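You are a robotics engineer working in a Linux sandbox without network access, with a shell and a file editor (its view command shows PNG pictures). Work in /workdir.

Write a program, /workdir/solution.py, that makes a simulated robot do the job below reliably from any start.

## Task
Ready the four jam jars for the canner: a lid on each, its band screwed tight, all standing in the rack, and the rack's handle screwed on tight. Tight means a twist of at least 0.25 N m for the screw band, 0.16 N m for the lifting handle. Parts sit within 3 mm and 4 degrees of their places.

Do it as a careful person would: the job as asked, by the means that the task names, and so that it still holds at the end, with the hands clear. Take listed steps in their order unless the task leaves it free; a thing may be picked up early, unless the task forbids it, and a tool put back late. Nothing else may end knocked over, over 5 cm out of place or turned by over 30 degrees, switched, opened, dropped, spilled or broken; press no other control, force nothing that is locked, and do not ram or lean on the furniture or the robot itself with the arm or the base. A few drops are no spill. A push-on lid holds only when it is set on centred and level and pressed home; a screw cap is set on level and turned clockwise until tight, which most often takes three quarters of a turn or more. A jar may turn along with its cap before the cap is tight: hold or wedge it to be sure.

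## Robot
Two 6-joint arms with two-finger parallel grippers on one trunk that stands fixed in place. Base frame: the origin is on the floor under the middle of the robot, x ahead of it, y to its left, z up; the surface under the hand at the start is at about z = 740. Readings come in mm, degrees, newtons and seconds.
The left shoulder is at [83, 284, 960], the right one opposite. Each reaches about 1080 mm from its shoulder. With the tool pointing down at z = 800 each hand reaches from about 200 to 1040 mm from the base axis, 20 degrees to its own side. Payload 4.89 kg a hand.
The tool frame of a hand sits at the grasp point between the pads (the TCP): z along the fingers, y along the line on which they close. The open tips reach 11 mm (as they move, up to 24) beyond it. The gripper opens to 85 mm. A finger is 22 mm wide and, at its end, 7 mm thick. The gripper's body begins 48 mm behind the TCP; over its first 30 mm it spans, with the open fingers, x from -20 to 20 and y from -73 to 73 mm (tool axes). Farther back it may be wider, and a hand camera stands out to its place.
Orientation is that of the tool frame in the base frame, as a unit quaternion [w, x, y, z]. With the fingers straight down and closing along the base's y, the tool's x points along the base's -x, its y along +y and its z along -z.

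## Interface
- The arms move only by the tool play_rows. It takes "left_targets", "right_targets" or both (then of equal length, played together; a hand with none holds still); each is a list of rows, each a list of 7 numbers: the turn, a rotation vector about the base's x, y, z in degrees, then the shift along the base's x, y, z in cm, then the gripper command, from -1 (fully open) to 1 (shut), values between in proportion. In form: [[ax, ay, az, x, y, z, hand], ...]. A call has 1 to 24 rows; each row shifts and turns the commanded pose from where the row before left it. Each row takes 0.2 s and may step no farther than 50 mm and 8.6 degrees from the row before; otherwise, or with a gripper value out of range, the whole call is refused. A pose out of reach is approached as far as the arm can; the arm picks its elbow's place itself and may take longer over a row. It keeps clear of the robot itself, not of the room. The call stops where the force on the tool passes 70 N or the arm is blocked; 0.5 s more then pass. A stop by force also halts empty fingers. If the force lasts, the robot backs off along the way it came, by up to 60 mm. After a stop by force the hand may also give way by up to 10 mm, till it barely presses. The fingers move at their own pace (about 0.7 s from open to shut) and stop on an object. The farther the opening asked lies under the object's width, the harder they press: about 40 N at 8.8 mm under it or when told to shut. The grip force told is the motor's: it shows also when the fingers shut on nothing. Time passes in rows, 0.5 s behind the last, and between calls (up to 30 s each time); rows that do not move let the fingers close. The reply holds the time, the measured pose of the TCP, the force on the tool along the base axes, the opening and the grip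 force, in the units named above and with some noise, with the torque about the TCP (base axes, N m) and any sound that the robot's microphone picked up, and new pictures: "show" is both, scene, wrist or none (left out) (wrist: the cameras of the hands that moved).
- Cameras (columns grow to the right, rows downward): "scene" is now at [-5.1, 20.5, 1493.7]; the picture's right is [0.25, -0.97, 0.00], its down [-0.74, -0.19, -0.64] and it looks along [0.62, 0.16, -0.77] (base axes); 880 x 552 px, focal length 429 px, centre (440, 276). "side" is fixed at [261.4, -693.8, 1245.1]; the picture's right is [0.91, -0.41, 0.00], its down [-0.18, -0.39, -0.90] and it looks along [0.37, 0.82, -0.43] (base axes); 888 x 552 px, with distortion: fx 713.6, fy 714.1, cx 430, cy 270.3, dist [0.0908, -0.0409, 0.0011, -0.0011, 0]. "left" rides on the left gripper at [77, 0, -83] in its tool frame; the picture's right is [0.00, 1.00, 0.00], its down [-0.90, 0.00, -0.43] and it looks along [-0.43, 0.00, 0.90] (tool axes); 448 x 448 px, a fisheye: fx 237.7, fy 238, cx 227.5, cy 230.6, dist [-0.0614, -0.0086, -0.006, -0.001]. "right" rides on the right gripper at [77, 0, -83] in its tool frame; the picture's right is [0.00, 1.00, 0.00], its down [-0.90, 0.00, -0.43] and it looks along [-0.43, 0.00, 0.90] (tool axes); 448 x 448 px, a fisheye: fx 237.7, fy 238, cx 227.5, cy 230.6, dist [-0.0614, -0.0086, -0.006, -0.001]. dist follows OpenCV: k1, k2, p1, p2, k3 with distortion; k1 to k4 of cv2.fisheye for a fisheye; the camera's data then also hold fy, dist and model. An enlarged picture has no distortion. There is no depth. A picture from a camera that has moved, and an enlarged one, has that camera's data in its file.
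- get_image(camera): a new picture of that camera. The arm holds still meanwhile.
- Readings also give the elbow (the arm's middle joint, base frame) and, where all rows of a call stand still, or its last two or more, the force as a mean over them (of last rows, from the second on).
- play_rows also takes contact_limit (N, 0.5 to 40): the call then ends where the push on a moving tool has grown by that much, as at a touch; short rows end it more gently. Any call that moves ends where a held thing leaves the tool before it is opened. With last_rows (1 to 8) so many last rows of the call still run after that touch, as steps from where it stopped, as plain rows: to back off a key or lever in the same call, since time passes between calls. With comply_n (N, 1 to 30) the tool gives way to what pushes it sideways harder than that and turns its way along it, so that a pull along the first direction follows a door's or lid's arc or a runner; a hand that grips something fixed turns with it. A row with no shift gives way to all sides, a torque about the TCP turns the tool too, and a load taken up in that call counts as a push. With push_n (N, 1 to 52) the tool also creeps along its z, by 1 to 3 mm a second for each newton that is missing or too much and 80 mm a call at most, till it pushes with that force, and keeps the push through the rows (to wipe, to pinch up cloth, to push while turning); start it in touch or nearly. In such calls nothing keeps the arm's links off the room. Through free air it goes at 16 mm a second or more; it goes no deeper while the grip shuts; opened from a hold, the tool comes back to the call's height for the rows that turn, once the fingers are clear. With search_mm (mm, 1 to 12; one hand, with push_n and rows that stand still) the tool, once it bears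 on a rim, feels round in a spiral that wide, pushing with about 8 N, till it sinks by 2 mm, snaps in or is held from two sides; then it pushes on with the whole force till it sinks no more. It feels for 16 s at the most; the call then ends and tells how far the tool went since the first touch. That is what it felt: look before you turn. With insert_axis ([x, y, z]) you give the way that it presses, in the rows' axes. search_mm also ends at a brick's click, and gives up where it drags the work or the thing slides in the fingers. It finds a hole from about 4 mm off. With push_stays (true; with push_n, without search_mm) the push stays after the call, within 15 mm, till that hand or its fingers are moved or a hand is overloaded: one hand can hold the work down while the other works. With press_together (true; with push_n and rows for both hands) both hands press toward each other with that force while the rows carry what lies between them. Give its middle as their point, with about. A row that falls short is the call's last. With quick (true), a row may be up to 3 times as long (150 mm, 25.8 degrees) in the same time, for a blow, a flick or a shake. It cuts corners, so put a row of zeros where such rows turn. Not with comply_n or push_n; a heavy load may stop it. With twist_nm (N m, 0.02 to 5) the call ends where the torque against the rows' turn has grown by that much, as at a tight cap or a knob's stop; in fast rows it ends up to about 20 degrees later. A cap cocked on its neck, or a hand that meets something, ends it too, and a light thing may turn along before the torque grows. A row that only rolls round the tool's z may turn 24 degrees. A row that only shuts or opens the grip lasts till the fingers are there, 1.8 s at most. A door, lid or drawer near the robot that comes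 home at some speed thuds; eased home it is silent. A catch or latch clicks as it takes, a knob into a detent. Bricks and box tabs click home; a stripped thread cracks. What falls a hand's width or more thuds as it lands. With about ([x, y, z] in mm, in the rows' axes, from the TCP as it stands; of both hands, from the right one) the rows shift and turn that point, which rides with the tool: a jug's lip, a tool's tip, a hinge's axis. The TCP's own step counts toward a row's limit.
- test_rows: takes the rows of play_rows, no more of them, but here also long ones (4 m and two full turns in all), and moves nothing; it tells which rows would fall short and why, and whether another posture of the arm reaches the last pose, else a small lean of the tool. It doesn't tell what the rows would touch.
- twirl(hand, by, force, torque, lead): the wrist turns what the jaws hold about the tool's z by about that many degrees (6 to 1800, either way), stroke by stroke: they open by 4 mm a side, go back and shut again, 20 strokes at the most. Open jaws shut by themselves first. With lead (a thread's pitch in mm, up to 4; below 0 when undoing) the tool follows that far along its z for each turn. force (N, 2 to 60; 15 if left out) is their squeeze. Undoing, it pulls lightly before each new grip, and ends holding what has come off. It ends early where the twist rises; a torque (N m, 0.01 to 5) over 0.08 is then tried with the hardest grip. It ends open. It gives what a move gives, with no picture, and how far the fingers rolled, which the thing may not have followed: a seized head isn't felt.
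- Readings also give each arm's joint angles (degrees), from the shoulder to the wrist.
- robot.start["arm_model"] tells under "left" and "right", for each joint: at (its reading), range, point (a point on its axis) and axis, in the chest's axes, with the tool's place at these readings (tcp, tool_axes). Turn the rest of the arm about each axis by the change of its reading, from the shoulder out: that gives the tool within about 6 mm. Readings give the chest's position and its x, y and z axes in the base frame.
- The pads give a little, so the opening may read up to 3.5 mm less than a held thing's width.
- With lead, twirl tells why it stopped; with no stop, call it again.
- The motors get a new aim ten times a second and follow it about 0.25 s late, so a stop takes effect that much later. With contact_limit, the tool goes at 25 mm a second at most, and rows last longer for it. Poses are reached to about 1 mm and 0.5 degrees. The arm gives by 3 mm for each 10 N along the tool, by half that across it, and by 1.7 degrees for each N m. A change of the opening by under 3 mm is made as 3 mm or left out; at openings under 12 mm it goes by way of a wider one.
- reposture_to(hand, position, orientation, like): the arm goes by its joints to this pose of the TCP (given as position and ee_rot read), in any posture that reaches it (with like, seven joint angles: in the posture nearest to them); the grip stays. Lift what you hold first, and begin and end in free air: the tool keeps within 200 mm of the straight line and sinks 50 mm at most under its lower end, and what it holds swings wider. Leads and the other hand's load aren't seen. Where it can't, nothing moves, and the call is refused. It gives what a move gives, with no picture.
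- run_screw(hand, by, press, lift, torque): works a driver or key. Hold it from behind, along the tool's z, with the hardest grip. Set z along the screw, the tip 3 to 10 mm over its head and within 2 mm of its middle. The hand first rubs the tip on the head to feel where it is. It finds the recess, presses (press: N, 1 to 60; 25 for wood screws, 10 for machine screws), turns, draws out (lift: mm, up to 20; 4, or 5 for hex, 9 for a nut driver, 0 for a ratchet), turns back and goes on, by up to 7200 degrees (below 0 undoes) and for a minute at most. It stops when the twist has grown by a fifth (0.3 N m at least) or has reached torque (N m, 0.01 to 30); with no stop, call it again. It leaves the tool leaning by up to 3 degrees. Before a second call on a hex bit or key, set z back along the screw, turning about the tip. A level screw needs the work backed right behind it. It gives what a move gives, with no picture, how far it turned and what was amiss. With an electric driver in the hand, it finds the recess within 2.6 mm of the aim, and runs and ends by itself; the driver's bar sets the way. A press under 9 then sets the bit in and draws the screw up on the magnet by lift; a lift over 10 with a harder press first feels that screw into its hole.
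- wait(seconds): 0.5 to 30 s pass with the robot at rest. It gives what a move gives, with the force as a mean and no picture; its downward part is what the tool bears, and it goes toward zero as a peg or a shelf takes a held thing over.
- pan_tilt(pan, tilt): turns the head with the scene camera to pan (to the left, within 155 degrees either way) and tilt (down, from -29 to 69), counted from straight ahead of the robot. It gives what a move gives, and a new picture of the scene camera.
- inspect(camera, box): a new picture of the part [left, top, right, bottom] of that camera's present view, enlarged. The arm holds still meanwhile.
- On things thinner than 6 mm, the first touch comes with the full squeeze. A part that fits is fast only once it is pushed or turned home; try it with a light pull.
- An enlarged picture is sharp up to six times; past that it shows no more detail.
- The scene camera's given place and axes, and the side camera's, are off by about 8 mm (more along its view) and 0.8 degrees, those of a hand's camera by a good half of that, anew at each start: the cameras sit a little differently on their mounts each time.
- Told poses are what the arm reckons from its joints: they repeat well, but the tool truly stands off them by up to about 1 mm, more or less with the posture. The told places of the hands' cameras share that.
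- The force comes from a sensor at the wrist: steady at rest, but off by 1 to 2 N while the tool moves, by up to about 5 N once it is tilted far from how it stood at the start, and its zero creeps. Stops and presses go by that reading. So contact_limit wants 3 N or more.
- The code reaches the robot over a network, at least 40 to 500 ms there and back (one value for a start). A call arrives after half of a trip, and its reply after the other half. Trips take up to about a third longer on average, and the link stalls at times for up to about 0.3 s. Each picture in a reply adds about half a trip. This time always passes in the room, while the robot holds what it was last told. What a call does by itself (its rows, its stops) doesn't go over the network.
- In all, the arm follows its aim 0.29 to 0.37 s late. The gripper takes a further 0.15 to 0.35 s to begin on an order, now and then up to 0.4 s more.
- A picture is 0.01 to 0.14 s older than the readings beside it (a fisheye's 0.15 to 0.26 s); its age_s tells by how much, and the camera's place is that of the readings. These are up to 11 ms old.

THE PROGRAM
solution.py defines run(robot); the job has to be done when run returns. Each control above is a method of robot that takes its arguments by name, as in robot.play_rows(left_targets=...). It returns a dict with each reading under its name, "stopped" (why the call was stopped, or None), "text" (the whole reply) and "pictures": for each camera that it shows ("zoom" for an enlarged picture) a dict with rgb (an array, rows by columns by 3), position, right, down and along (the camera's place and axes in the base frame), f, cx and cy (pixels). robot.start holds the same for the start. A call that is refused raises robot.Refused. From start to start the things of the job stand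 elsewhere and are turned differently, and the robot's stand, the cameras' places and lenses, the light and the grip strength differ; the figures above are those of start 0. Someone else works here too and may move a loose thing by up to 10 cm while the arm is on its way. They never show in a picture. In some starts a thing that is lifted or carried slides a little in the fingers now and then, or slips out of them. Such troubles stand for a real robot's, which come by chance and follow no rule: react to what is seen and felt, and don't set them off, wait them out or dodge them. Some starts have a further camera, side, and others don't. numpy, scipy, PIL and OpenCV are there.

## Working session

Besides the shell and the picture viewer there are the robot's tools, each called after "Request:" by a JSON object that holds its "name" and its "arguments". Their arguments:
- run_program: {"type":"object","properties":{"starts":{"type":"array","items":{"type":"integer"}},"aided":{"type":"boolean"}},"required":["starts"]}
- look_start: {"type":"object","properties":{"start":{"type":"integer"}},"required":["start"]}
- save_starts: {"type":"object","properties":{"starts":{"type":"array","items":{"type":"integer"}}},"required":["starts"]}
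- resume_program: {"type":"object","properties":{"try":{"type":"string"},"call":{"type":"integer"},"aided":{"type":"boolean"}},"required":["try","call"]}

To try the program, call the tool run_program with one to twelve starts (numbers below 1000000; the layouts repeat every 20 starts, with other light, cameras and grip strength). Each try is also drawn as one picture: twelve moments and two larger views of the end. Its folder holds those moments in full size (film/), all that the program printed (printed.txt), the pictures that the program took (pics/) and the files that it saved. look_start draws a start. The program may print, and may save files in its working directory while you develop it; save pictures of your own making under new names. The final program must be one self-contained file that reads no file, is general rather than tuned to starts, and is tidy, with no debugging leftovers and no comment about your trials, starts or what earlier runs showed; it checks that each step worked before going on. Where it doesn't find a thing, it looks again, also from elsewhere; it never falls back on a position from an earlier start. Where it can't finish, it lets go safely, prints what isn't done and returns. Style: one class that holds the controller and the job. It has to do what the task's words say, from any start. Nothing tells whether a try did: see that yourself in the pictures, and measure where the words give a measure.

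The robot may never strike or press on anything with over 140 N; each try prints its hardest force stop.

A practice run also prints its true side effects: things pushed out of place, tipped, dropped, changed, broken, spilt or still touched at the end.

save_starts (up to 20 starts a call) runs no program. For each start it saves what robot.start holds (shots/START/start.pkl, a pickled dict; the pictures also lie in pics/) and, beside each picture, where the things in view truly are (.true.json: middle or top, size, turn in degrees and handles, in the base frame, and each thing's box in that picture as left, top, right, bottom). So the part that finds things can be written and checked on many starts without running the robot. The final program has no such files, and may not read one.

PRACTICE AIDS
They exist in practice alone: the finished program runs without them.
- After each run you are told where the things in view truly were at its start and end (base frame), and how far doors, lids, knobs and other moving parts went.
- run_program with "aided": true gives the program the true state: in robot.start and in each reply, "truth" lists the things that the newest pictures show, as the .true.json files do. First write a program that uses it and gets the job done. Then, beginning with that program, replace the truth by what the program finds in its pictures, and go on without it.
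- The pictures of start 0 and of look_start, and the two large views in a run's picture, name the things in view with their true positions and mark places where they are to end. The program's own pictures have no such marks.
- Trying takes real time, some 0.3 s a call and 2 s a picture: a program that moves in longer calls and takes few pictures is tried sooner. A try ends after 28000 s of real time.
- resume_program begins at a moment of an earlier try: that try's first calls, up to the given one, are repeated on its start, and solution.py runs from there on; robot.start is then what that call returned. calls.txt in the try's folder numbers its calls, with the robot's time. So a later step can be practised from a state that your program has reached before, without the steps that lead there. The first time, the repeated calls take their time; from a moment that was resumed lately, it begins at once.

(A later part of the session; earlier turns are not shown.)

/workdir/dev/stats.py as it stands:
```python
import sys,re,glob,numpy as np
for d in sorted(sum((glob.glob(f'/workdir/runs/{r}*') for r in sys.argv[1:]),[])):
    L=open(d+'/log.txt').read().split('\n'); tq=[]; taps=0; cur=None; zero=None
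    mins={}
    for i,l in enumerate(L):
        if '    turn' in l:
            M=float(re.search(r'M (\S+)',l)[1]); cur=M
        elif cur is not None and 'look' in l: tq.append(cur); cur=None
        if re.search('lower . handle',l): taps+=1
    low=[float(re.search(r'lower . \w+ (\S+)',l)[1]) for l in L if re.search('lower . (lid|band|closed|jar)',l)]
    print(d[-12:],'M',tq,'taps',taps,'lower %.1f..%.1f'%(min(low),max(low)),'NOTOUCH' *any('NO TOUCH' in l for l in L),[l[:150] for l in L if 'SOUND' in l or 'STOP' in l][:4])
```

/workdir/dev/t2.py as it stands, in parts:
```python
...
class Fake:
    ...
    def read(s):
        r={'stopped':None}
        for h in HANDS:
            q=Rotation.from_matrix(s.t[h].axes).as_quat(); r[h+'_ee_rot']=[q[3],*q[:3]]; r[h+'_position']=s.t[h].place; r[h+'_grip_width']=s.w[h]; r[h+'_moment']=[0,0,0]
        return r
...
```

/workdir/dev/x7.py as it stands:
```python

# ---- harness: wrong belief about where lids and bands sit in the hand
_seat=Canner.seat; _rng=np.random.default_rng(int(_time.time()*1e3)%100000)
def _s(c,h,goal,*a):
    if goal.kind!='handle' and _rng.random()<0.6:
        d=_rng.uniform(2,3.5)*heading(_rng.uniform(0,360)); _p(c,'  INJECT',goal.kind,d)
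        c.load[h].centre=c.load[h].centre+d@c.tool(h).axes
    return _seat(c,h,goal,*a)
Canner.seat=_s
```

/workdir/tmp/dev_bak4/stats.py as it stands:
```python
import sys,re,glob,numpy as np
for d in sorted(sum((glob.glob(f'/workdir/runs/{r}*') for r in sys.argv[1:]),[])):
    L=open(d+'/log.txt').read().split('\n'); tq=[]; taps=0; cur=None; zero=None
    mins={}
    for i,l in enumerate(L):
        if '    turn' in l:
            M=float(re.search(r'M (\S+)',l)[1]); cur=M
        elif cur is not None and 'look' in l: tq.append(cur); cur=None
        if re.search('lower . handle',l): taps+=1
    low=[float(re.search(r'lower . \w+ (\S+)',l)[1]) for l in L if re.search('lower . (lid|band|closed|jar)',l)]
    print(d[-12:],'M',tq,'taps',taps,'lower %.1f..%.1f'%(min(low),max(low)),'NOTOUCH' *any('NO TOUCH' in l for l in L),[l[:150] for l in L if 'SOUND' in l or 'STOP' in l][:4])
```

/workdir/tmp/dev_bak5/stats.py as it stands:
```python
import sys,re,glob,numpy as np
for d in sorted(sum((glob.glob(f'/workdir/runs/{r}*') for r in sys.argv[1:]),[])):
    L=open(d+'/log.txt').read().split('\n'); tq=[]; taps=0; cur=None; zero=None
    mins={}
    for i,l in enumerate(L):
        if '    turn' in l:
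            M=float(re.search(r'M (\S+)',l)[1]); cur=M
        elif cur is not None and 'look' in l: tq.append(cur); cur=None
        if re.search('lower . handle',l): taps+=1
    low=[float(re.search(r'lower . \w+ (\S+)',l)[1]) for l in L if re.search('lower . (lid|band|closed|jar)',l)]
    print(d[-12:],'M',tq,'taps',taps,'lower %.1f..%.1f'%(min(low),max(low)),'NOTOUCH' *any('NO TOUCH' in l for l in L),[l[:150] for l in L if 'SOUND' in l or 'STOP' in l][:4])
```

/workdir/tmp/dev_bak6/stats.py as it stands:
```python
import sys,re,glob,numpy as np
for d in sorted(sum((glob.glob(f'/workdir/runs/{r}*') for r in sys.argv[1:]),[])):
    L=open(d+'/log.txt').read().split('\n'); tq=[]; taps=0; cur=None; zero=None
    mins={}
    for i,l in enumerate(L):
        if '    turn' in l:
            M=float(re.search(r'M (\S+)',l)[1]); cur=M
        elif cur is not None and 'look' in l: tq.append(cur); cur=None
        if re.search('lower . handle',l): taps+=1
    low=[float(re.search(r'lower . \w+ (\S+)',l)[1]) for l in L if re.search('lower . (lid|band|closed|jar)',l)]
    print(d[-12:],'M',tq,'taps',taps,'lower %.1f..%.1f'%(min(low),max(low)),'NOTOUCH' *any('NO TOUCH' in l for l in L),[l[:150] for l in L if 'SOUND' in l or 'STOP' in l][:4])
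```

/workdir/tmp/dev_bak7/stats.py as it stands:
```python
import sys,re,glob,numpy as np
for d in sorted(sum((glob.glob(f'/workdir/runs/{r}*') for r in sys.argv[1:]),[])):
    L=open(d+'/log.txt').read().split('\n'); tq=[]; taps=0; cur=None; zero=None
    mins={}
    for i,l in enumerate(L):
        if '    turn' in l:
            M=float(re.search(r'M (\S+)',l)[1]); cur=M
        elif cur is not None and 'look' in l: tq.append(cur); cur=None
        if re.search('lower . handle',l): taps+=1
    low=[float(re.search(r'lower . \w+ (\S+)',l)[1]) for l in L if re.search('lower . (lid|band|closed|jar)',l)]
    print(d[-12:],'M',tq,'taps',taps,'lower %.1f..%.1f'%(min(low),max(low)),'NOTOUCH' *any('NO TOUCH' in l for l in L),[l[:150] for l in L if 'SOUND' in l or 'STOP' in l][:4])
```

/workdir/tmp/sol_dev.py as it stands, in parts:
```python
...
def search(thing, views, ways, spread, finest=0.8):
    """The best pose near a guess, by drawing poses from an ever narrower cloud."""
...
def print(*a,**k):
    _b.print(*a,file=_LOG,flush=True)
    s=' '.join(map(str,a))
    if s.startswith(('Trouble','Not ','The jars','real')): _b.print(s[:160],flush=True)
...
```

Request:
{"name": "run_program", "arguments": {"starts": [284,288,289,291,294,296,298,299], "aided": true}}

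```text
start 284: the program ran to its end; ended at 1236 s after 747 calls; force stops 0; side effects: none; picture: runs/031_start284/film.png
truly, at the start (base frame, mm): canning rack middle [752.0, 135.0, 756.0], turned 37.0 degrees; jam jar middle [781.0, 428.0, 790.0], turned -88.0 degrees; jar lid middle [674.0, -105.0, 766.0], turned -89.0 degrees; jam jar middle [663.0, 426.0, 790.0], turned -4.0 degrees; jar lid middle [676.0, -195.0, 766.0], turned -89.0 degrees; jam jar middle [897.0, 346.0, 790.0], turned -166.0 degrees; jar lid middle [764.0, -103.0, 766.0], turned -89.0 degrees; jam jar middle [641.0, 515.0, 790.0], turned 131.0 degrees; jar lid middle [766.0, -193.0, 766.0], turned -89.0 degrees; screw band middle [802.0, 640.0, 756.0], turned -168.0 degrees; screw band middle [608.0, 303.0, 756.0], turned -85.0 degrees; screw band middle [613.0, -292.0, 758.0], turned -133.0 degrees; screw band middle [597.0, -134.0, 756.0], turned 163.0 degrees; lifting handle middle [807.0, -325.0, 810.0], turned 139.0 degrees; lid board middle [766.0, -193.0, 750.0], turned -89.0 degrees; jar board middle [772.0, 455.0, 744.0], turned -90.0 degrees
truly, at the end (base frame, mm): canning rack middle [753.0, 136.0, 756.0], turned 36.0 degrees; jam jar middle [689.0, 145.0, 789.0], turned -118.0 degrees; jar lid middle [743.0, 72.0, 830.0], turned -59.0 degrees; jam jar middle [743.0, 72.0, 789.0], turned -34.0 degrees; jar lid middle [689.0, 146.0, 830.0], turned -45.0 degrees; jam jar middle [816.0, 126.0, 789.0], turned 179.0 degrees; jar lid middle [762.0, 199.0, 830.0], turned -46.0 degrees; jam jar middle [762.0, 199.0, 789.0], turned 101.0 degrees; jar lid middle [816.0, 126.0, 830.0], turned -45.0 degrees; screw band middle [816.0, 126.0, 828.0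], turned -42.0 degrees; screw band middle [762.0, 199.0, 828.0], turned 83.0 degrees; screw band middle [689.0, 145.0, 828.0], turned 84.0 degrees; screw band middle [743.0, 72.0, 828.0], turned 5.0 degrees; lifting handle middle [753.0, 136.0, 822.0], turned -35.0 degrees; yellow napkin middle [575.0, -636.0, 757.0], its own corners [[508.0, -554.0, 741.0], [469.0, -671.0, 741.0], [587.0, -721.0, 741.0], [698.0, -607.0, 744.0]], 36% lying open
The jars are ready for the canner.
real 2232 s, cpu 167, clock 1236, MB 437

start 288: the program ran to its end; ended at 1433 s after 705 calls; force stops 0; side effects: none; picture: runs/031_start288/film.png
truly, at the start (base frame, mm): canning rack middle [563.0, 139.0, 756.0], turned -176.0 degrees; jam jar middle [551.0, 550.0, 790.0], turned -29.0 degrees; jar lid middle [582.0, -85.0, 766.0], turned -90.0 degrees; jam jar middle [618.0, 438.0, 790.0], turned -12.0 degrees; jar lid middle [582.0, -175.0, 766.0], turned -90.0 degrees; jam jar middle [630.0, 353.0, 790.0], turned 162.0 degrees; jar lid middle [672.0, -85.0, 766.0], turned -90.0 degrees; jam jar middle [669.0, 616.0, 790.0], turned 165.0 degrees; jar lid middle [672.0, -175.0, 766.0], turned -90.0 degrees; screw band middle [798.0, 369.0, 758.0], turned -100.0 degrees; screw band middle [504.0, 281.0, 754.0], turned 165.0 degrees; screw band middle [538.0, -256.0, 758.0], turned 127.0 degrees; screw band middle [504.0, -112.0, 756.0], turned -144.0 degrees; lifting handle middle [675.0, -276.0, 810.0], turned 39.0 degrees; jar board middle [672.0, 455.0, 744.0], turned -90.0 degrees; lid board middle [672.0, -175.0, 750.0], turned -90.0 degrees
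truly, at the end (base frame, mm): canning rack middle [562.0, 139.0, 756.0], turned -176.0 degrees; jam jar middle [604.0, 187.0, 789.0], turned -75.0 degrees; jar lid middle [605.0, 187.0, 830.0], turned -46.0 degrees; jam jar middle [521.0, 91.0, 789.0], turned -72.0 degrees; jar lid middle [521.0, 91.0, 830.0], turned -62.0 degrees; jam jar middle [514.0, 181.0, 789.0], turned 130.0 degrees; jar lid middle [514.0, 181.0, 830.0], turned -61.0 degrees; jam jar middle [611.0, 98.0, 789.0], turned 135.0 degrees; jar lid middle [611.0, 98.0, 830.0], turned -47.0 degrees; screw band middle [611.0, 98.0, 828.0], turned 39.0 degrees; screw band middle [514.0, 181.0, 828.0], turned -51.0 degrees; screw band middle [521.0, 91.0, 828.0], turned -30.0 degrees; screw band middle [604.0, 187.0, 828.0], turned 69.0 degrees; lifting handle middle [562.0, 139.0, 822.0], turned -129.0 degrees; yellow napkin middle [475.0, -636.0, 757.0], its own corners [[408.0, -554.0, 741.0], [369.0, -671.0, 741.0], [487.0, -721.0, 741.0], [598.0, -607.0, 744.0]], 36% lying open; jar board middle [672.0, 455.0, 744.0], turned -90.0 degrees
The jars are ready for the canner.
real 2395 s, cpu 163, clock 1432, MB 437

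start 289: the program ran to its end; ended at 1441 s after 741 calls; force stops 0; side effects: none; picture: runs/031_start289/film.png
truly, at the start (base frame, mm): canning rack middle [549.0, 187.0, 756.0], turned -72.0 degrees; jam jar middle [478.0, 365.0, 790.0], turned -115.0 degrees; jar lid middle [474.0, -76.0, 766.0], turned -85.0 degrees; jam jar middle [474.0, 564.0, 790.0], turned -21.0 degrees; jar lid middle [482.0, -165.0, 766.0], turned -85.0 degrees; jam jar middle [689.0, 480.0, 790.0], turned 99.0 degrees; jar lid middle [564.0, -68.0, 766.0], turned -85.0 degrees; jam jar middle [622.0, 336.0, 786.0], turned -18.0 degrees; jar lid middle [572.0, -158.0, 766.0], turned -85.0 degrees; screw band middle [451.0, 682.0, 756.0], turned 63.0 degrees; screw band middle [730.0, 369.0, 758.0], turned 49.0 degrees; screw band middle [624.0, -280.0, 758.0], turned -70.0 degrees; screw band middle [583.0, 27.0, 756.0], turned -80.0 degrees; lifting handle middle [486.0, -268.0, 810.0], turned 106.0 degrees; lid board middle [572.0, -158.0, 750.0], turned -85.0 degrees; jar board middle [610.0, 528.0, 744.0], turned -87.0 degrees
truly, at the end (base frame, mm): canning rack middle [549.0, 187.0, 756.0], turned -72.0 degrees; jam jar middle [491.0, 216.0, 789.0], turned -144.0 degrees; jar lid middle [606.0, 159.0, 830.0], turned -69.0 degrees; jam jar middle [577.0, 245.0, 789.0], turned -97.0 degrees; jar lid middle [577.0, 245.0, 830.0], turned -59.0 degrees; jam jar middle [519.0, 130.0, 789.0], turned 37.0 degrees; jar lid middle [491.0, 216.0, 830.0], turned -70.0 degrees; jam jar middle [606.0, 159.0, 789.0], turned -64.0 degrees; jar lid middle [518.0, 130.0, 830.0], turned -58.0 degrees; screw band middle [519.0, 130.0, 828.0], turned 125.0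 degrees; screw band middle [577.0, 245.0, 828.0], turned 159.0 degrees; screw band middle [491.0, 216.0, 828.0], turned 179.0 degrees; screw band middle [606.0, 159.0, 828.0], turned 101.0 degrees; lifting handle middle [549.0, 187.0, 822.0], turned -39.0 degrees; yellow napkin middle [425.0, -586.0, 757.0], its own corners [[358.0, -504.0, 741.0], [319.0, -621.0, 741.0], [437.0, -671.0, 741.0], [548.0, -557.0, 744.0]], 36% lying open; jar board middle [610.0, 528.0, 744.0], turned -87.0 degrees
Trouble: the right hand met something on its way in
The jars are ready for the canner.
real 2444 s, cpu 174, clock 1441, MB 437

start 291: the program ran to its end; ended at 1328 s after 709 calls; force stops 0; side effects: none; picture: runs/031_start291/film.png
truly, at the start (base frame, mm): canning rack middle [570.0, 98.0, 756.0], turned 91.0 degrees; jam jar middle [540.0, 416.0, 790.0], turned 146.0 degrees; jar lid middle [514.0, -140.0, 766.0], turned -93.0 degrees; jam jar middle [746.0, 235.0, 790.0], turned -111.0 degrees; jar lid middle [510.0, -230.0, 766.0], turned -93.0 degrees; jam jar middle [655.0, 418.0, 790.0], turned -120.0 degrees; jar lid middle [604.0, -144.0, 766.0], turned -93.0 degrees; jam jar middle [393.0, 239.0, 768.0], turned 87.0 degrees; jar lid middle [600.0, -234.0, 766.0], turned -93.0 degrees; screw band middle [465.0, 579.0, 755.0], turned 83.0 degrees; screw band middle [676.0, 587.0, 756.0], turned 135.0 degrees; screw band middle [461.0, -404.0, 757.0], turned -23.0 degrees; screw band middle [556.0, -303.0, 758.0], turned 13.0 degrees; lifting handle middle [686.0, -356.0, 810.0], turned 50.0 degrees; lid board middle [600.0, -234.0, 750.0], turned -93.0 degrees; jar board middle [622.0, 405.0, 744.0], turned -90.0 degrees
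truly, at the end (base frame, mm): canning rack middle [570.0, 98.0, 756.0], turned 90.0 degrees; jam jar middle [616.0, 54.0, 789.0], turned 71.0 degrees; jar lid middle [525.0, 53.0, 830.0], turned -65.0 degrees; jam jar middle [525.0, 53.0, 789.0], turned -158.0 degrees; jar lid middle [616.0, 54.0, 830.0], turned -79.0 degrees; jam jar middle [525.0, 144.0, 789.0], turned -179.0 degrees; jar lid middle [525.0, 144.0, 830.0], turned -62.0 degrees; jam jar middle [616.0, 145.0, 789.0], turned 110.0 degrees; jar lid middle [615.0, 145.0, 830.0], turned -49.0 degrees; screw band middle [616.0, 54.0, 828.0], turned 154.0 degrees; screw band middle [616.0, 145.0, 828.0], turned -72.0 degrees; screw band middle [525.0, 53.0, 828.0], turned -134.0 degrees; screw band middle [525.0, 144.0, 828.0], turned -128.0 degrees; lifting handle middle [570.0, 98.0, 822.0], turned -94.0 degrees; jar board middle [622.0, 405.0, 744.0], turned -90.0 degrees; lid board middle [600.0, -234.0, 750.0], turned -93.0 degrees
The jars are ready for the canner.
real 2383 s, cpu 181, clock 1328, MB 437

start 294: the program ran to its end; ended at 1708 s after 800 calls; force stops 0; side effects: none; picture: runs/031_start294/film.png
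truly, at the start (base frame, mm): canning rack middle [670.0, 70.0, 756.0], turned -107.0 degrees; jam jar middle [441.0, 445.0, 786.0], turned 0.0 degrees; jar lid middle [532.0, -135.0, 766.0], turned -90.0 degrees; jam jar middle [504.0, 311.0, 790.0], turned -85.0 degrees; jar lid middle [532.0, -225.0, 766.0], turned -90.0 degrees; jam jar middle [740.0, 249.0, 790.0], turned -62.0 degrees; jar lid middle [622.0, -135.0, 766.0], turned -90.0 degrees; jam jar middle [723.0, 465.0, 790.0], turned 177.0 degrees; jar lid middle [622.0, -225.0, 766.0], turned -90.0 degrees; screw band middle [470.0, 522.0, 758.0], turned 179.0 degrees; screw band middle [632.0, 465.0, 758.0], turned -23.0 degrees; screw band middle [498.0, -394.0, 758.0], turned 32.0 degrees; screw band middle [643.0, -374.0, 758.0], turned -113.0 degrees; lifting handle middle [732.0, -146.0, 810.0], turned 39.0 degrees; jar board middle [622.0, 405.0, 744.0], turned -90.0 degrees; lid board middle [622.0, -225.0, 750.0], turned -90.0 degrees
truly, at the end (base frame, mm): canning rack middle [670.0, 70.0, 756.0], turned -107.0 degrees; jam jar middle [700.0, 14.0, 789.0], turned -91.0 degrees; jar lid middle [701.0, 14.0, 830.0], turned -105.0 degrees; jam jar middle [727.0, 101.0, 789.0], turned -146.0 degrees; jar lid middle [727.0, 101.0, 830.0], turned -76.0 degrees; jam jar middle [640.0, 127.0, 789.0], turned -63.0 degrees; jar lid middle [639.0, 127.0, 830.0], turned -16.0 degrees; jam jar middle [614.0, 40.0, 789.0], turned 102.0 degrees; jar lid middle [613.0, 40.0, 830.0], turned -75.0 degrees; screw band middle [614.0, 40.0, 828.0], turned -100.0 degrees; screw band middle [640.0, 127.0, 828.0], turned 138.0 degrees; screw band middle [727.0, 101.0, 828.0], turned -114.0 degrees; screw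 band middle [700.0, 14.0, 828.0], turned 88.0 degrees; lifting handle middle [670.0, 70.0, 822.0], turned -62.0 degrees; jar board middle [622.0, 405.0, 744.0], turned -90.0 degrees; yellow napkin middle [425.0, -686.0, 757.0], its own corners [[358.0, -604.0, 741.0], [319.0, -721.0, 741.0], [437.0, -771.0, 741.0], [548.0, -657.0, 744.0]], 36% lying open
The jars are ready for the canner.
real 2722 s, cpu 171, clock 1708, MB 436

start 296: the program ran to its end; ended at 1251 s after 679 calls; force stops 0; side effects: none; picture: runs/031_start296/film.png
truly, at the start (base frame, mm): canning rack middle [567.0, 80.0, 756.0], turned -65.0 degrees; jam jar middle [481.0, 389.0, 790.0], turned -76.0 degrees; jar lid middle [480.0, -148.0, 766.0], turned -93.0 degrees; jam jar middle [566.0, 437.0, 790.0], turned 23.0 degrees; jar lid middle [475.0, -238.0, 766.0], turned -93.0 degrees; jam jar middle [691.0, 263.0, 790.0], turned -20.0 degrees; jar lid middle [570.0, -153.0, 766.0], turned -93.0 degrees; jam jar middle [658.0, 385.0, 790.0], turned 105.0 degrees; jar lid middle [565.0, -243.0, 766.0], turned -93.0 degrees; screw band middle [507.0, 590.0, 758.0], turned 111.0 degrees; screw band middle [680.0, 537.0, 758.0], turned -39.0 degrees; screw band middle [536.0, -410.0, 758.0], turned 151.0 degrees; screw band middle [635.0, -380.0, 758.0], turned -18.0 degrees; lifting handle middle [515.0, -336.0, 810.0], turned -119.0 degrees; jar board middle [589.0, 416.0, 744.0], turned -91.0 degrees; lid board middle [565.0, -243.0, 750.0], turned -93.0 degrees
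truly, at the end (base frame, mm): canning rack middle [567.0, 81.0, 756.0], turned -65.0 degrees; jam jar middle [544.0, 21.0, 789.0], turned -121.0 degrees; jar lid middle [506.0, 103.0, 830.0], turned -50.0 degrees; jam jar middle [507.0, 103.0, 789.0], turned -23.0 degrees; jar lid middle [589.0, 141.0, 830.0], turned -53.0 degrees; jam jar middle [589.0, 141.0, 789.0], turned -50.0 degrees; jar lid middle [627.0, 59.0, 830.0], turned -79.0 degrees; jam jar middle [627.0, 59.0, 789.0], turned 29.0 degrees; jar lid middle [545.0, 21.0, 830.0], turned -34.0 degrees; screw band middle [507.0, 103.0, 828.0], turned -138.0 degrees; screw band middle [544.0, 21.0, 828.0], turned 86.0 degrees; screw band middle [627.0, 59.0, 828.0], turned 6.0 degrees; screw band middle [589.0, 141.0, 828.0], turned -132.0 degrees; lifting handle middle [567.0, 81.0, 822.0], turned 156.0 degrees; jar board middle [589.0, 416.0, 744.0], turned -91.0 degrees; lid board middle [565.0, -243.0, 750.0], turned -93.0 degrees
The jars are ready for the canner.
real 2300 s, cpu 158, clock 1251, MB 438

start 298: the program ran to its end; ended at 1303 s after 704 calls; force stops 0; side effects: none; picture: runs/031_start298/film.png
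truly, at the start (base frame, mm): canning rack middle [693.0, 152.0, 756.0], turned -92.0 degrees; jam jar middle [835.0, 301.0, 786.0], turned 177.0 degrees; jar lid middle [541.0, -126.0, 766.0], turned -85.0 degrees; jam jar middle [674.0, 519.0, 790.0], turned 81.0 degrees; jar lid middle [548.0, -216.0, 766.0], turned -85.0 degrees; jam jar middle [674.0, 375.0, 790.0], turned -169.0 degrees; jar lid middle [631.0, -119.0, 766.0], turned -85.0 degrees; jam jar middle [842.0, 572.0, 790.0], turned -164.0 degrees; jar lid middle [638.0, -209.0, 766.0], turned -85.0 degrees; screw band middle [559.0, 451.0, 758.0], turned -167.0 degrees; screw band middle [813.0, 450.0, 758.0], turned 173.0 degrees; screw band middle [704.0, -46.0, 758.0], turned 32.0 degrees; screw band middle [626.0, -334.0, 758.0], turned 11.0 degrees; lifting handle middle [550.0, 6.0, 801.0], turned 10.0 degrees; lid board middle [638.0, -209.0, 750.0], turned -85.0 degrees; jar board middle [717.0, 493.0, 744.0], turned -89.0 degrees
truly, at the end (base frame, mm): canning rack middle [694.0, 153.0, 756.0], turned -92.0 degrees; jam jar middle [737.0, 106.0, 789.0], turned 178.0 degrees; jar lid middle [737.0, 105.0, 830.0], turned -27.0 degrees; jam jar middle [740.0, 196.0, 789.0], turned 51.0 degrees; jar lid middle [650.0, 200.0, 830.0], turned -56.0 degrees; jam jar middle [650.0, 199.0, 789.0], turned 146.0 degrees; jar lid middle [740.0, 196.0, 830.0], turned -45.0 degrees; jam jar middle [647.0, 109.0, 789.0], turned 136.0 degrees; jar lid middle [647.0, 109.0, 830.0], turned -56.0 degrees; screw band middle [740.0, 196.0, 828.0], turned -27.0 degrees; screw band middle [737.0, 106.0, 828.0], turned -15.0 degrees; screw band middle [647.0, 109.0, 828.0], turned -142.0 degrees; screw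 band middle [650.0, 199.0, 828.0], turned -134.0 degrees; lifting handle middle [694.0, 153.0, 822.0], turned 153.0 degrees; yellow napkin middle [525.0, -636.0, 757.0], its own corners [[458.0, -554.0, 741.0], [419.0, -671.0, 741.0], [537.0, -721.0, 741.0], [648.0, -607.0, 744.0]], 36% lying open; lid board middle [638.0, -209.0, 750.0], turned -85.0 degrees
The jars are ready for the canner.
real 2296 s, cpu 164, clock 1303, MB 435

start 299: the program ran to its end; ended at 1184 s after 653 calls; force stops 0; side effects: none; picture: runs/031_start299/film.png
truly, at the start (base frame, mm): canning rack middle [699.0, 146.0, 756.0], turned 55.0 degrees; jam jar middle [561.0, 377.0, 790.0], turned 137.0 degrees; jar lid middle [632.0, -85.0, 766.0], turned -90.0 degrees; jam jar middle [719.0, 321.0, 790.0], turned -114.0 degrees; jar lid middle [632.0, -175.0, 766.0], turned -90.0 degrees; jam jar middle [800.0, 506.0, 790.0], turned 116.0 degrees; jar lid middle [722.0, -85.0, 766.0], turned -90.0 degrees; jam jar middle [741.0, 412.0, 790.0], turned 96.0 degrees; jar lid middle [722.0, -175.0, 766.0], turned -90.0 degrees; screw band middle [553.0, 562.0, 758.0], turned -109.0 degrees; screw band middle [689.0, 619.0, 758.0], turned -43.0 degrees; screw band middle [833.0, -113.0, 758.0], turned -71.0 degrees; screw band middle [550.0, -168.0, 756.0], turned 159.0 degrees; lifting handle middle [615.0, -17.0, 810.0], turned 12.0 degrees; lid board middle [722.0, -175.0, 750.0], turned -90.0 degrees; jar board middle [704.0, 472.0, 744.0], turned -87.0 degrees
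truly, at the end (base frame, mm): canning rack middle [699.0, 146.0, 756.0], turned 55.0 degrees; jam jar middle [689.0, 209.0, 789.0], turned 121.0 degrees; jar lid middle [762.0, 157.0, 830.0], turned -31.0 degrees; jam jar middle [636.0, 136.0, 789.0], turned -175.0 degrees; jar lid middle [689.0, 209.0, 830.0], turned -30.0 degrees; jam jar middle [711.0, 83.0, 789.0], turned 40.0 degrees; jar lid middle [710.0, 83.0, 830.0], turned -92.0 degrees; jam jar middle [762.0, 157.0, 789.0], turned 97.0 degrees; jar lid middle [636.0, 136.0, 830.0], turned -76.0 degrees; screw band middle [689.0, 209.0, 828.0], turned -2.0 degrees; screw band middle [711.0, 83.0, 828.0], turned 50.0 degrees; screw band middle [762.0, 157.0, 828.0], turned 176.0 degrees; screw band middle [636.0, 136.0, 828.0], turned -30.0 degrees; lifting handle middle [699.0, 146.0, 822.0], turned 172.0 degrees; yellow napkin middle [525.0, -636.0, 757.0], its own corners [[458.0, -554.0, 741.0], [419.0, -671.0, 741.0], [537.0, -721.0, 741.0], [648.0, -607.0, 744.0]], 36% lying open; jar board middle [704.0, 472.0, 744.0], turned -87.0 degrees
The jars are ready for the canner.
real 2243 s, cpu 155, clock 1184, MB 436
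```

```bash
cd /workdir; python3 - <<'EOF'
import re,glob
for d in sorted(glob.glob('runs/031*')):
    L=open(d+'/log.txt').read().split('\n'); print(d[-3:])
    for i,l in enumerate(L):
        if 'INJECT' in l:
            hs=[];j=i+1
            while 'lower' in L[j] or 'load' in L[j]:
                m=re.search(r'lower . \w+ (\S+)',L[j]); hs.append(m[1] if m else 'L'); j+=1
            print('   ',l[l.index('INJECT')+7:],' '.join(hs),'|',re.sub(r'.*look . ','',L[j])[:110])
        if 'USED' in l or 'RAISED' in l or 'SOUND' in l or 'STOP' in l: print('  !',l[:200])
EOF
python3 dev/stats.py 031 | cut -c1-100
```

```text
284
    lid [-1.4  2.   0. ] 4.9 L 5.0 4.9 0.4 | lid[452.4  -2.6 822.3] t0 s1.41 d [-0.1 -0.8  0.3] n1  ERR[ 0.4 -0.6  0.3]/t0
    band [3.1 1.1 0. ] 9.8 L 7.7 0.6 | band[453.9  -1.9 826. ] t0 s1.54 d [ 1.2  1.4 -0. ] n1  ERR[ 0.9  0.1 -0. ]/t0
    lid [-3.2  1.   0. ] 4.7 L 4.8 4.8 4.8 0.8 | lid[454.3  -2.6 822.1] t0 s1.41 d [ 0.6 -0.4  0.1] n1  ERR[ 0.3 -0.6  0.1]/t0
    band [-0.8 -2.8  0. ] 0.7 | band[453.4  -1.  824.9] t0 s1.66 d [ 0.1  2.3 -1.1] n1  ERR[-0.6 -1.  -1.1]/t0
    lid [ 1.9 -2.   0. ] 4.5 L 0.3 | lid[452.2  -0.3 822.2] t0 s1.42 d [-0.7  1.1  0.2] n1  ERR[ 0.2 -0.3  0.2]/t0
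    band [-0.8 -2.2  0. ] 1.0 | band[453.5  -0.7 826.2] t0 s1.40 d [2.6 2.9 0.2] n1  ERR[0.5 0.3 0.2]/t0
  !  956 #572   load r band slide [ 1.  -0.1 -2.4] 1.1deg s0.69/0.77 USED ['0.47', '0.77', '0.77', '0.77', '0.77']  TRUE[ 1.3  0.4 -1. ]/t0
    band [-2.3  0.1  0. ] 9.3 L 12.0 11.9 8.7 2.3 | band[454.7  -1.8 825.2] t0 s1.65 d [-0.1 -0.6 -0.8] n1  ERR[ 0.7  0.2 -0.8]/t0
288
    band [ 1.3 -2.   0. ] 9.8 L 0.8 | band[355.4  -0.1 826.2] t0 s1.65 d [0.5 2.5 0.2] n1  ERR[ 0.4 -0.1  0.2]/t0
  !  299 #143   load l band slide [ 0.6  0.  -2.1] 1.7deg s0.73/0.75 USED ['0.56', '0.75', '0.75', '0.75', '0.75']  TRUE[ 0.1  0.  -0.9]/t0
    band [0.1 3.1 0. ] 9.9 L 9.3 2.2 | band[352.8   1.5 825.5] t0 s1.70 d [-1.2  0.6 -0.5] n1  ERR[-0.2 -0.5 -0.5]/t0
    lid [-2.6 -0.9  0. ] 4.8 L 5.0 5.1 5.1 0.8 | lid[357.6  -2.  821.8] t0 s1.42 d [ 1.3  0.8 -0.2] n1  ERR[-0.4  0.  -0.2]/t0
    band [1.8 2.3 0. ] -0.2 | band[357.1  -2.6 826. ] t0 s1.63 d [-0.4 -0.6 -0. ] n1  ERR[ 0.1  0.4 -0. ]/t0
    band [-2.3  1.8  0. ] 7.6 L 9.1 8.7 0.3 | band[359.5  -1.8 825.2] t0 s1.71 d [ 1.9  0.8 -0.8] n1  ERR[ 0.5  0.2 -0.8]/t0
289
    lid [ 0.9 -2.2  0. ] 4.9 L 0.2 | lid[307.4  -2.3 822.1] t0 s1.47 d [0.5 0.2 0.1] n1  ERR[-0.6 -0.3  0.1]/t0
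    band [1.5 1.6 0. ] 2.6 | band[305.9  -2.8 825.6] t0 s1.63 d [-2.1 -0.6 -0.4] n1  ERR[-0.1 -0.8 -0.4]/t0
  !  543 #275 RAISED RuntimeError [('step', 1709), ('put_on', 1603), ('bring', 1510), ('fetch', 1390), ('take', 1364), ('close_on', 1342)] ['band[ 623.4 -280.   757.5] t0 s1.60', 'band[ 623.3 -279.7  757.
    lid [0.1 2.1 0. ] 0.6 | lid[317.5  10.8 822.2] t0 s1.45 d [ 0.7 -0.5  0.2] n1  ERR[-0.5 -0.2  0.2]/t0
    band [-0.4 -3.1  0. ] 0.9 | band[316.2  12.9 826.1] t0 s1.71 d [-1.1  2.   0.1] n1  ERR[-0.8 -0.1  0.1]/t0
    lid [-1.2  2.5  0. ] 0.4 | lid[308.2  -4.4 823.3] t0 s1.40 d [ 0.5 -1.9  1.3] n1  ERR[ 0.2 -0.4  1.3]/t0
    band [-1.7  1.1  0. ] -0.4 | band[308.8  -5.4 825.9] t0 s1.70 d [ 0.8 -1.5 -0.1] n1  ERR[-0.2 -0.4 -0.1]/t0
291
    lid [-2.5 -0.8  0. ] 0.9 | lid[309.1   0.6 821.8] t0 s1.43 d [ 2.   1.5 -0.2] n1  ERR[ 0.1  0.6 -0.2]/t0
    lid [ 0.9 -1.9  0. ] 0.6 | lid[308.7   0.5 821.6] t0 s1.44 d [ 0.3  0.6 -0.4] n1  ERR[-0.3 -0.5 -0.4]/t0
    band [-0.2  2.4  0. ] -0.1 | band[306.6  -2.8 825.9] t0 s1.68 d [-0.9 -1.1 -0.1] n1  ERR[-0.4  0.2 -0.1]/t0
    band [-3.2  1.3  0. ] 3.2 | band[305.9  -0.9 826.4] t0 s1.68 d [-0.5  0.2  0.4] n1  ERR[-1.1  0.1  0.4]/t0
294
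    lid [ 3.1 -0.3  0. ] 5.2 L 0.3 | lid[303.1  -1.9 822.2] t0 s1.35 d [-0.6  0.2  0.2] n1  ERR[0.1 0.1 0.2]/t0
    band [1.2 2.2 0. ] 9.5 L 8.7 -0.6 | band[302.9  -5.2 826.9] t0 s1.62 d [-0.5 -1.4  0.9] n1  ERR[-0.1 -1.2  0.9]/t0
    band [ 1.3 -2.6  0. ] 9.2 L 8.4 9.3 9.5 9.3 6.5 6.9 L -0.3 | band[305.2   2.5 828.2] t0 s1.43 d [0.3 3.6 2.2] n1  ERR[0.2 0.5 2.2]/t0
    band [ 2.8 -0.3  0. ] 10.6 L 1.8 | band[304.6   3.8 828. ] t0 s1.42 d [-0.7  0.8  2. ] n1  ERR[ 0.6 -0.2  2. ]/t0
    lid [-3.   1.4  0. ] 7.1 L 7.2 6.9 2.3 | lid[303.5  -0.4 824.2] t0 s1.42 d [1.1 0.6 2.2] n1  ERR[-0.5  0.6  2.2]/t0
296
    lid [-0.9 -2.5  0. ] 0.1 | lid[308.4  -1.2 822.4] t0 s1.41 d [0.  0.7 0.4] n1  ERR[ 0.4 -0.2  0.4]/t0
    band [2.  1.4 0. ] 9.1 L -0.3 | band[308.3  -1.9 825. ] t0 s1.63 d [-0.1 -0.8 -1. ] n1  ERR[ 1.3  0.1 -1. ]/t0
    lid [1.5 2.5 0. ] 5.0 L 5.2 1.0 | lid[308.4  -2.2 822.4] t0 s1.42 d [ 0.2 -0.7  0.4] n1  ERR[ 0.4 -0.2  0.4]/t0
    band [-0.4 -2.1  0. ] -0.6 | band[306.9  -0.9 827.3] t0 s1.65 d [-0.9  1.   1.3] n1  ERR[-0.1 -0.9  1.3]/t0
    lid [ 2.2 -0.1  0. ] 0.6 | lid[307.7  -1.4 822.2] t0 s1.40 d [-0.7  0.6  0.2] n1  ERR[-0.3 -0.4  0.2]/t0
298
    band [ 0.8 -2.6  0. ] 7.9 L 6.4 -0.4 | band[392.    1.1 827.5] t0 s1.61 d [-0.3  2.8  1.5] n1  ERR[-1.   0.1  1.5]/t0
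  !  268 #142   load l band slide [ 0.3 -0.1 -2. ] 1.9deg s0.70/0.75 USED ['0.53', '0.74', '0.74', '0.74', '0.75']  TRUE[-0.  -0.1  1.1]/t1
    lid [-1.3 -2.3  0. ] 4.2 L 4.3 4.5 4.4 0.3 | lid[391.4  -0.1 821.6] t0 s1.34 d [-0.7  2.4 -0.4] n1  ERR[-0.6 -0.1 -0.4]/t0
    lid [2.1 0.  0. ] 0.0 | lid[390.7  -2.4 822.3] t0 s1.37 d [-1.4 -0.4  0.3] n1  ERR[-0.3 -0.4  0.3]/t0
    band [ 0.2 -2.4  0. ] -0.8 | band[390.9  -1.  826.3] t0 s1.67 d [-0.7  0.7  0.3] n1  ERR[-0.1  0.   0.3]/t0
    lid [ 0.5 -2.   0. ] 0.3 | lid[404.2  12.2 822.6] t0 s1.36 d [-0.1  1.3  0.6] n1  ERR[-0.8  0.2  0.6]/t0
    band [3. 1. 0.] 8.7 L -0.5 | band[402.9  11.  827.8] t0 s1.62 d [-0.9 -0.9  1.8] n1  ERR[-0.1  0.   1.8]/t0
299
    lid [ 1.  -2.3  0. ] 0.6 | lid[393.3  -0.4 822.4] t0 s1.37 d [-1.7  1.8  0.4] n1  ERR[ 0.3 -0.4  0.4]/t0
    lid [-0.9  2.   0. ] 0.7 | lid[396.8  -2.9 822.2] t0 s1.37 d [ 0.5 -1.2  0.2] n1  ERR[-0.2  0.1  0.2]/t0
    band [-0.5  3.4  0. ] 8.1 L 4.2 0.6 | band[397.8  -3.  825.9] t0 s1.59 d [ 1.1 -0.5 -0.1] n1  ERR[-0.2 -0.  -0.1]/t0
031_start284 M [0.48, 0.57, 0.48, 0.49, 0.3] taps 5 lower -0.3..12.0  []
031_start288 M [0.68, 0.6, 0.48, 0.54, 0.29] taps 1 lower -0.5..9.9  []
031_start289 M [0.5, 0.67, 0.68, 0.49, 0.32] taps 2 lower -0.4..4.9  []
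031_start291 M [0.75, 0.54, 0.5, 0.7, 0.28] taps 1 lower -1.2..3.2  []
031_start294 M [0.72, 0.63, 0.54, 0.65, 0.31] taps 1 lower -0.7..10.6  []
031_start296 M [0.61, 0.7, 0.54, 0.65, 0.6] taps 1 lower -0.6..9.1  []
031_start298 M [0.67, 0.51, 0.55, 0.58, 0.33] taps 1 lower -0.9..8.7  []
031_start299 M [0.59, 0.51, 0.56, 0.64, 0.29] taps 1 lower -0.8..8.1 NOTOUCH []
```

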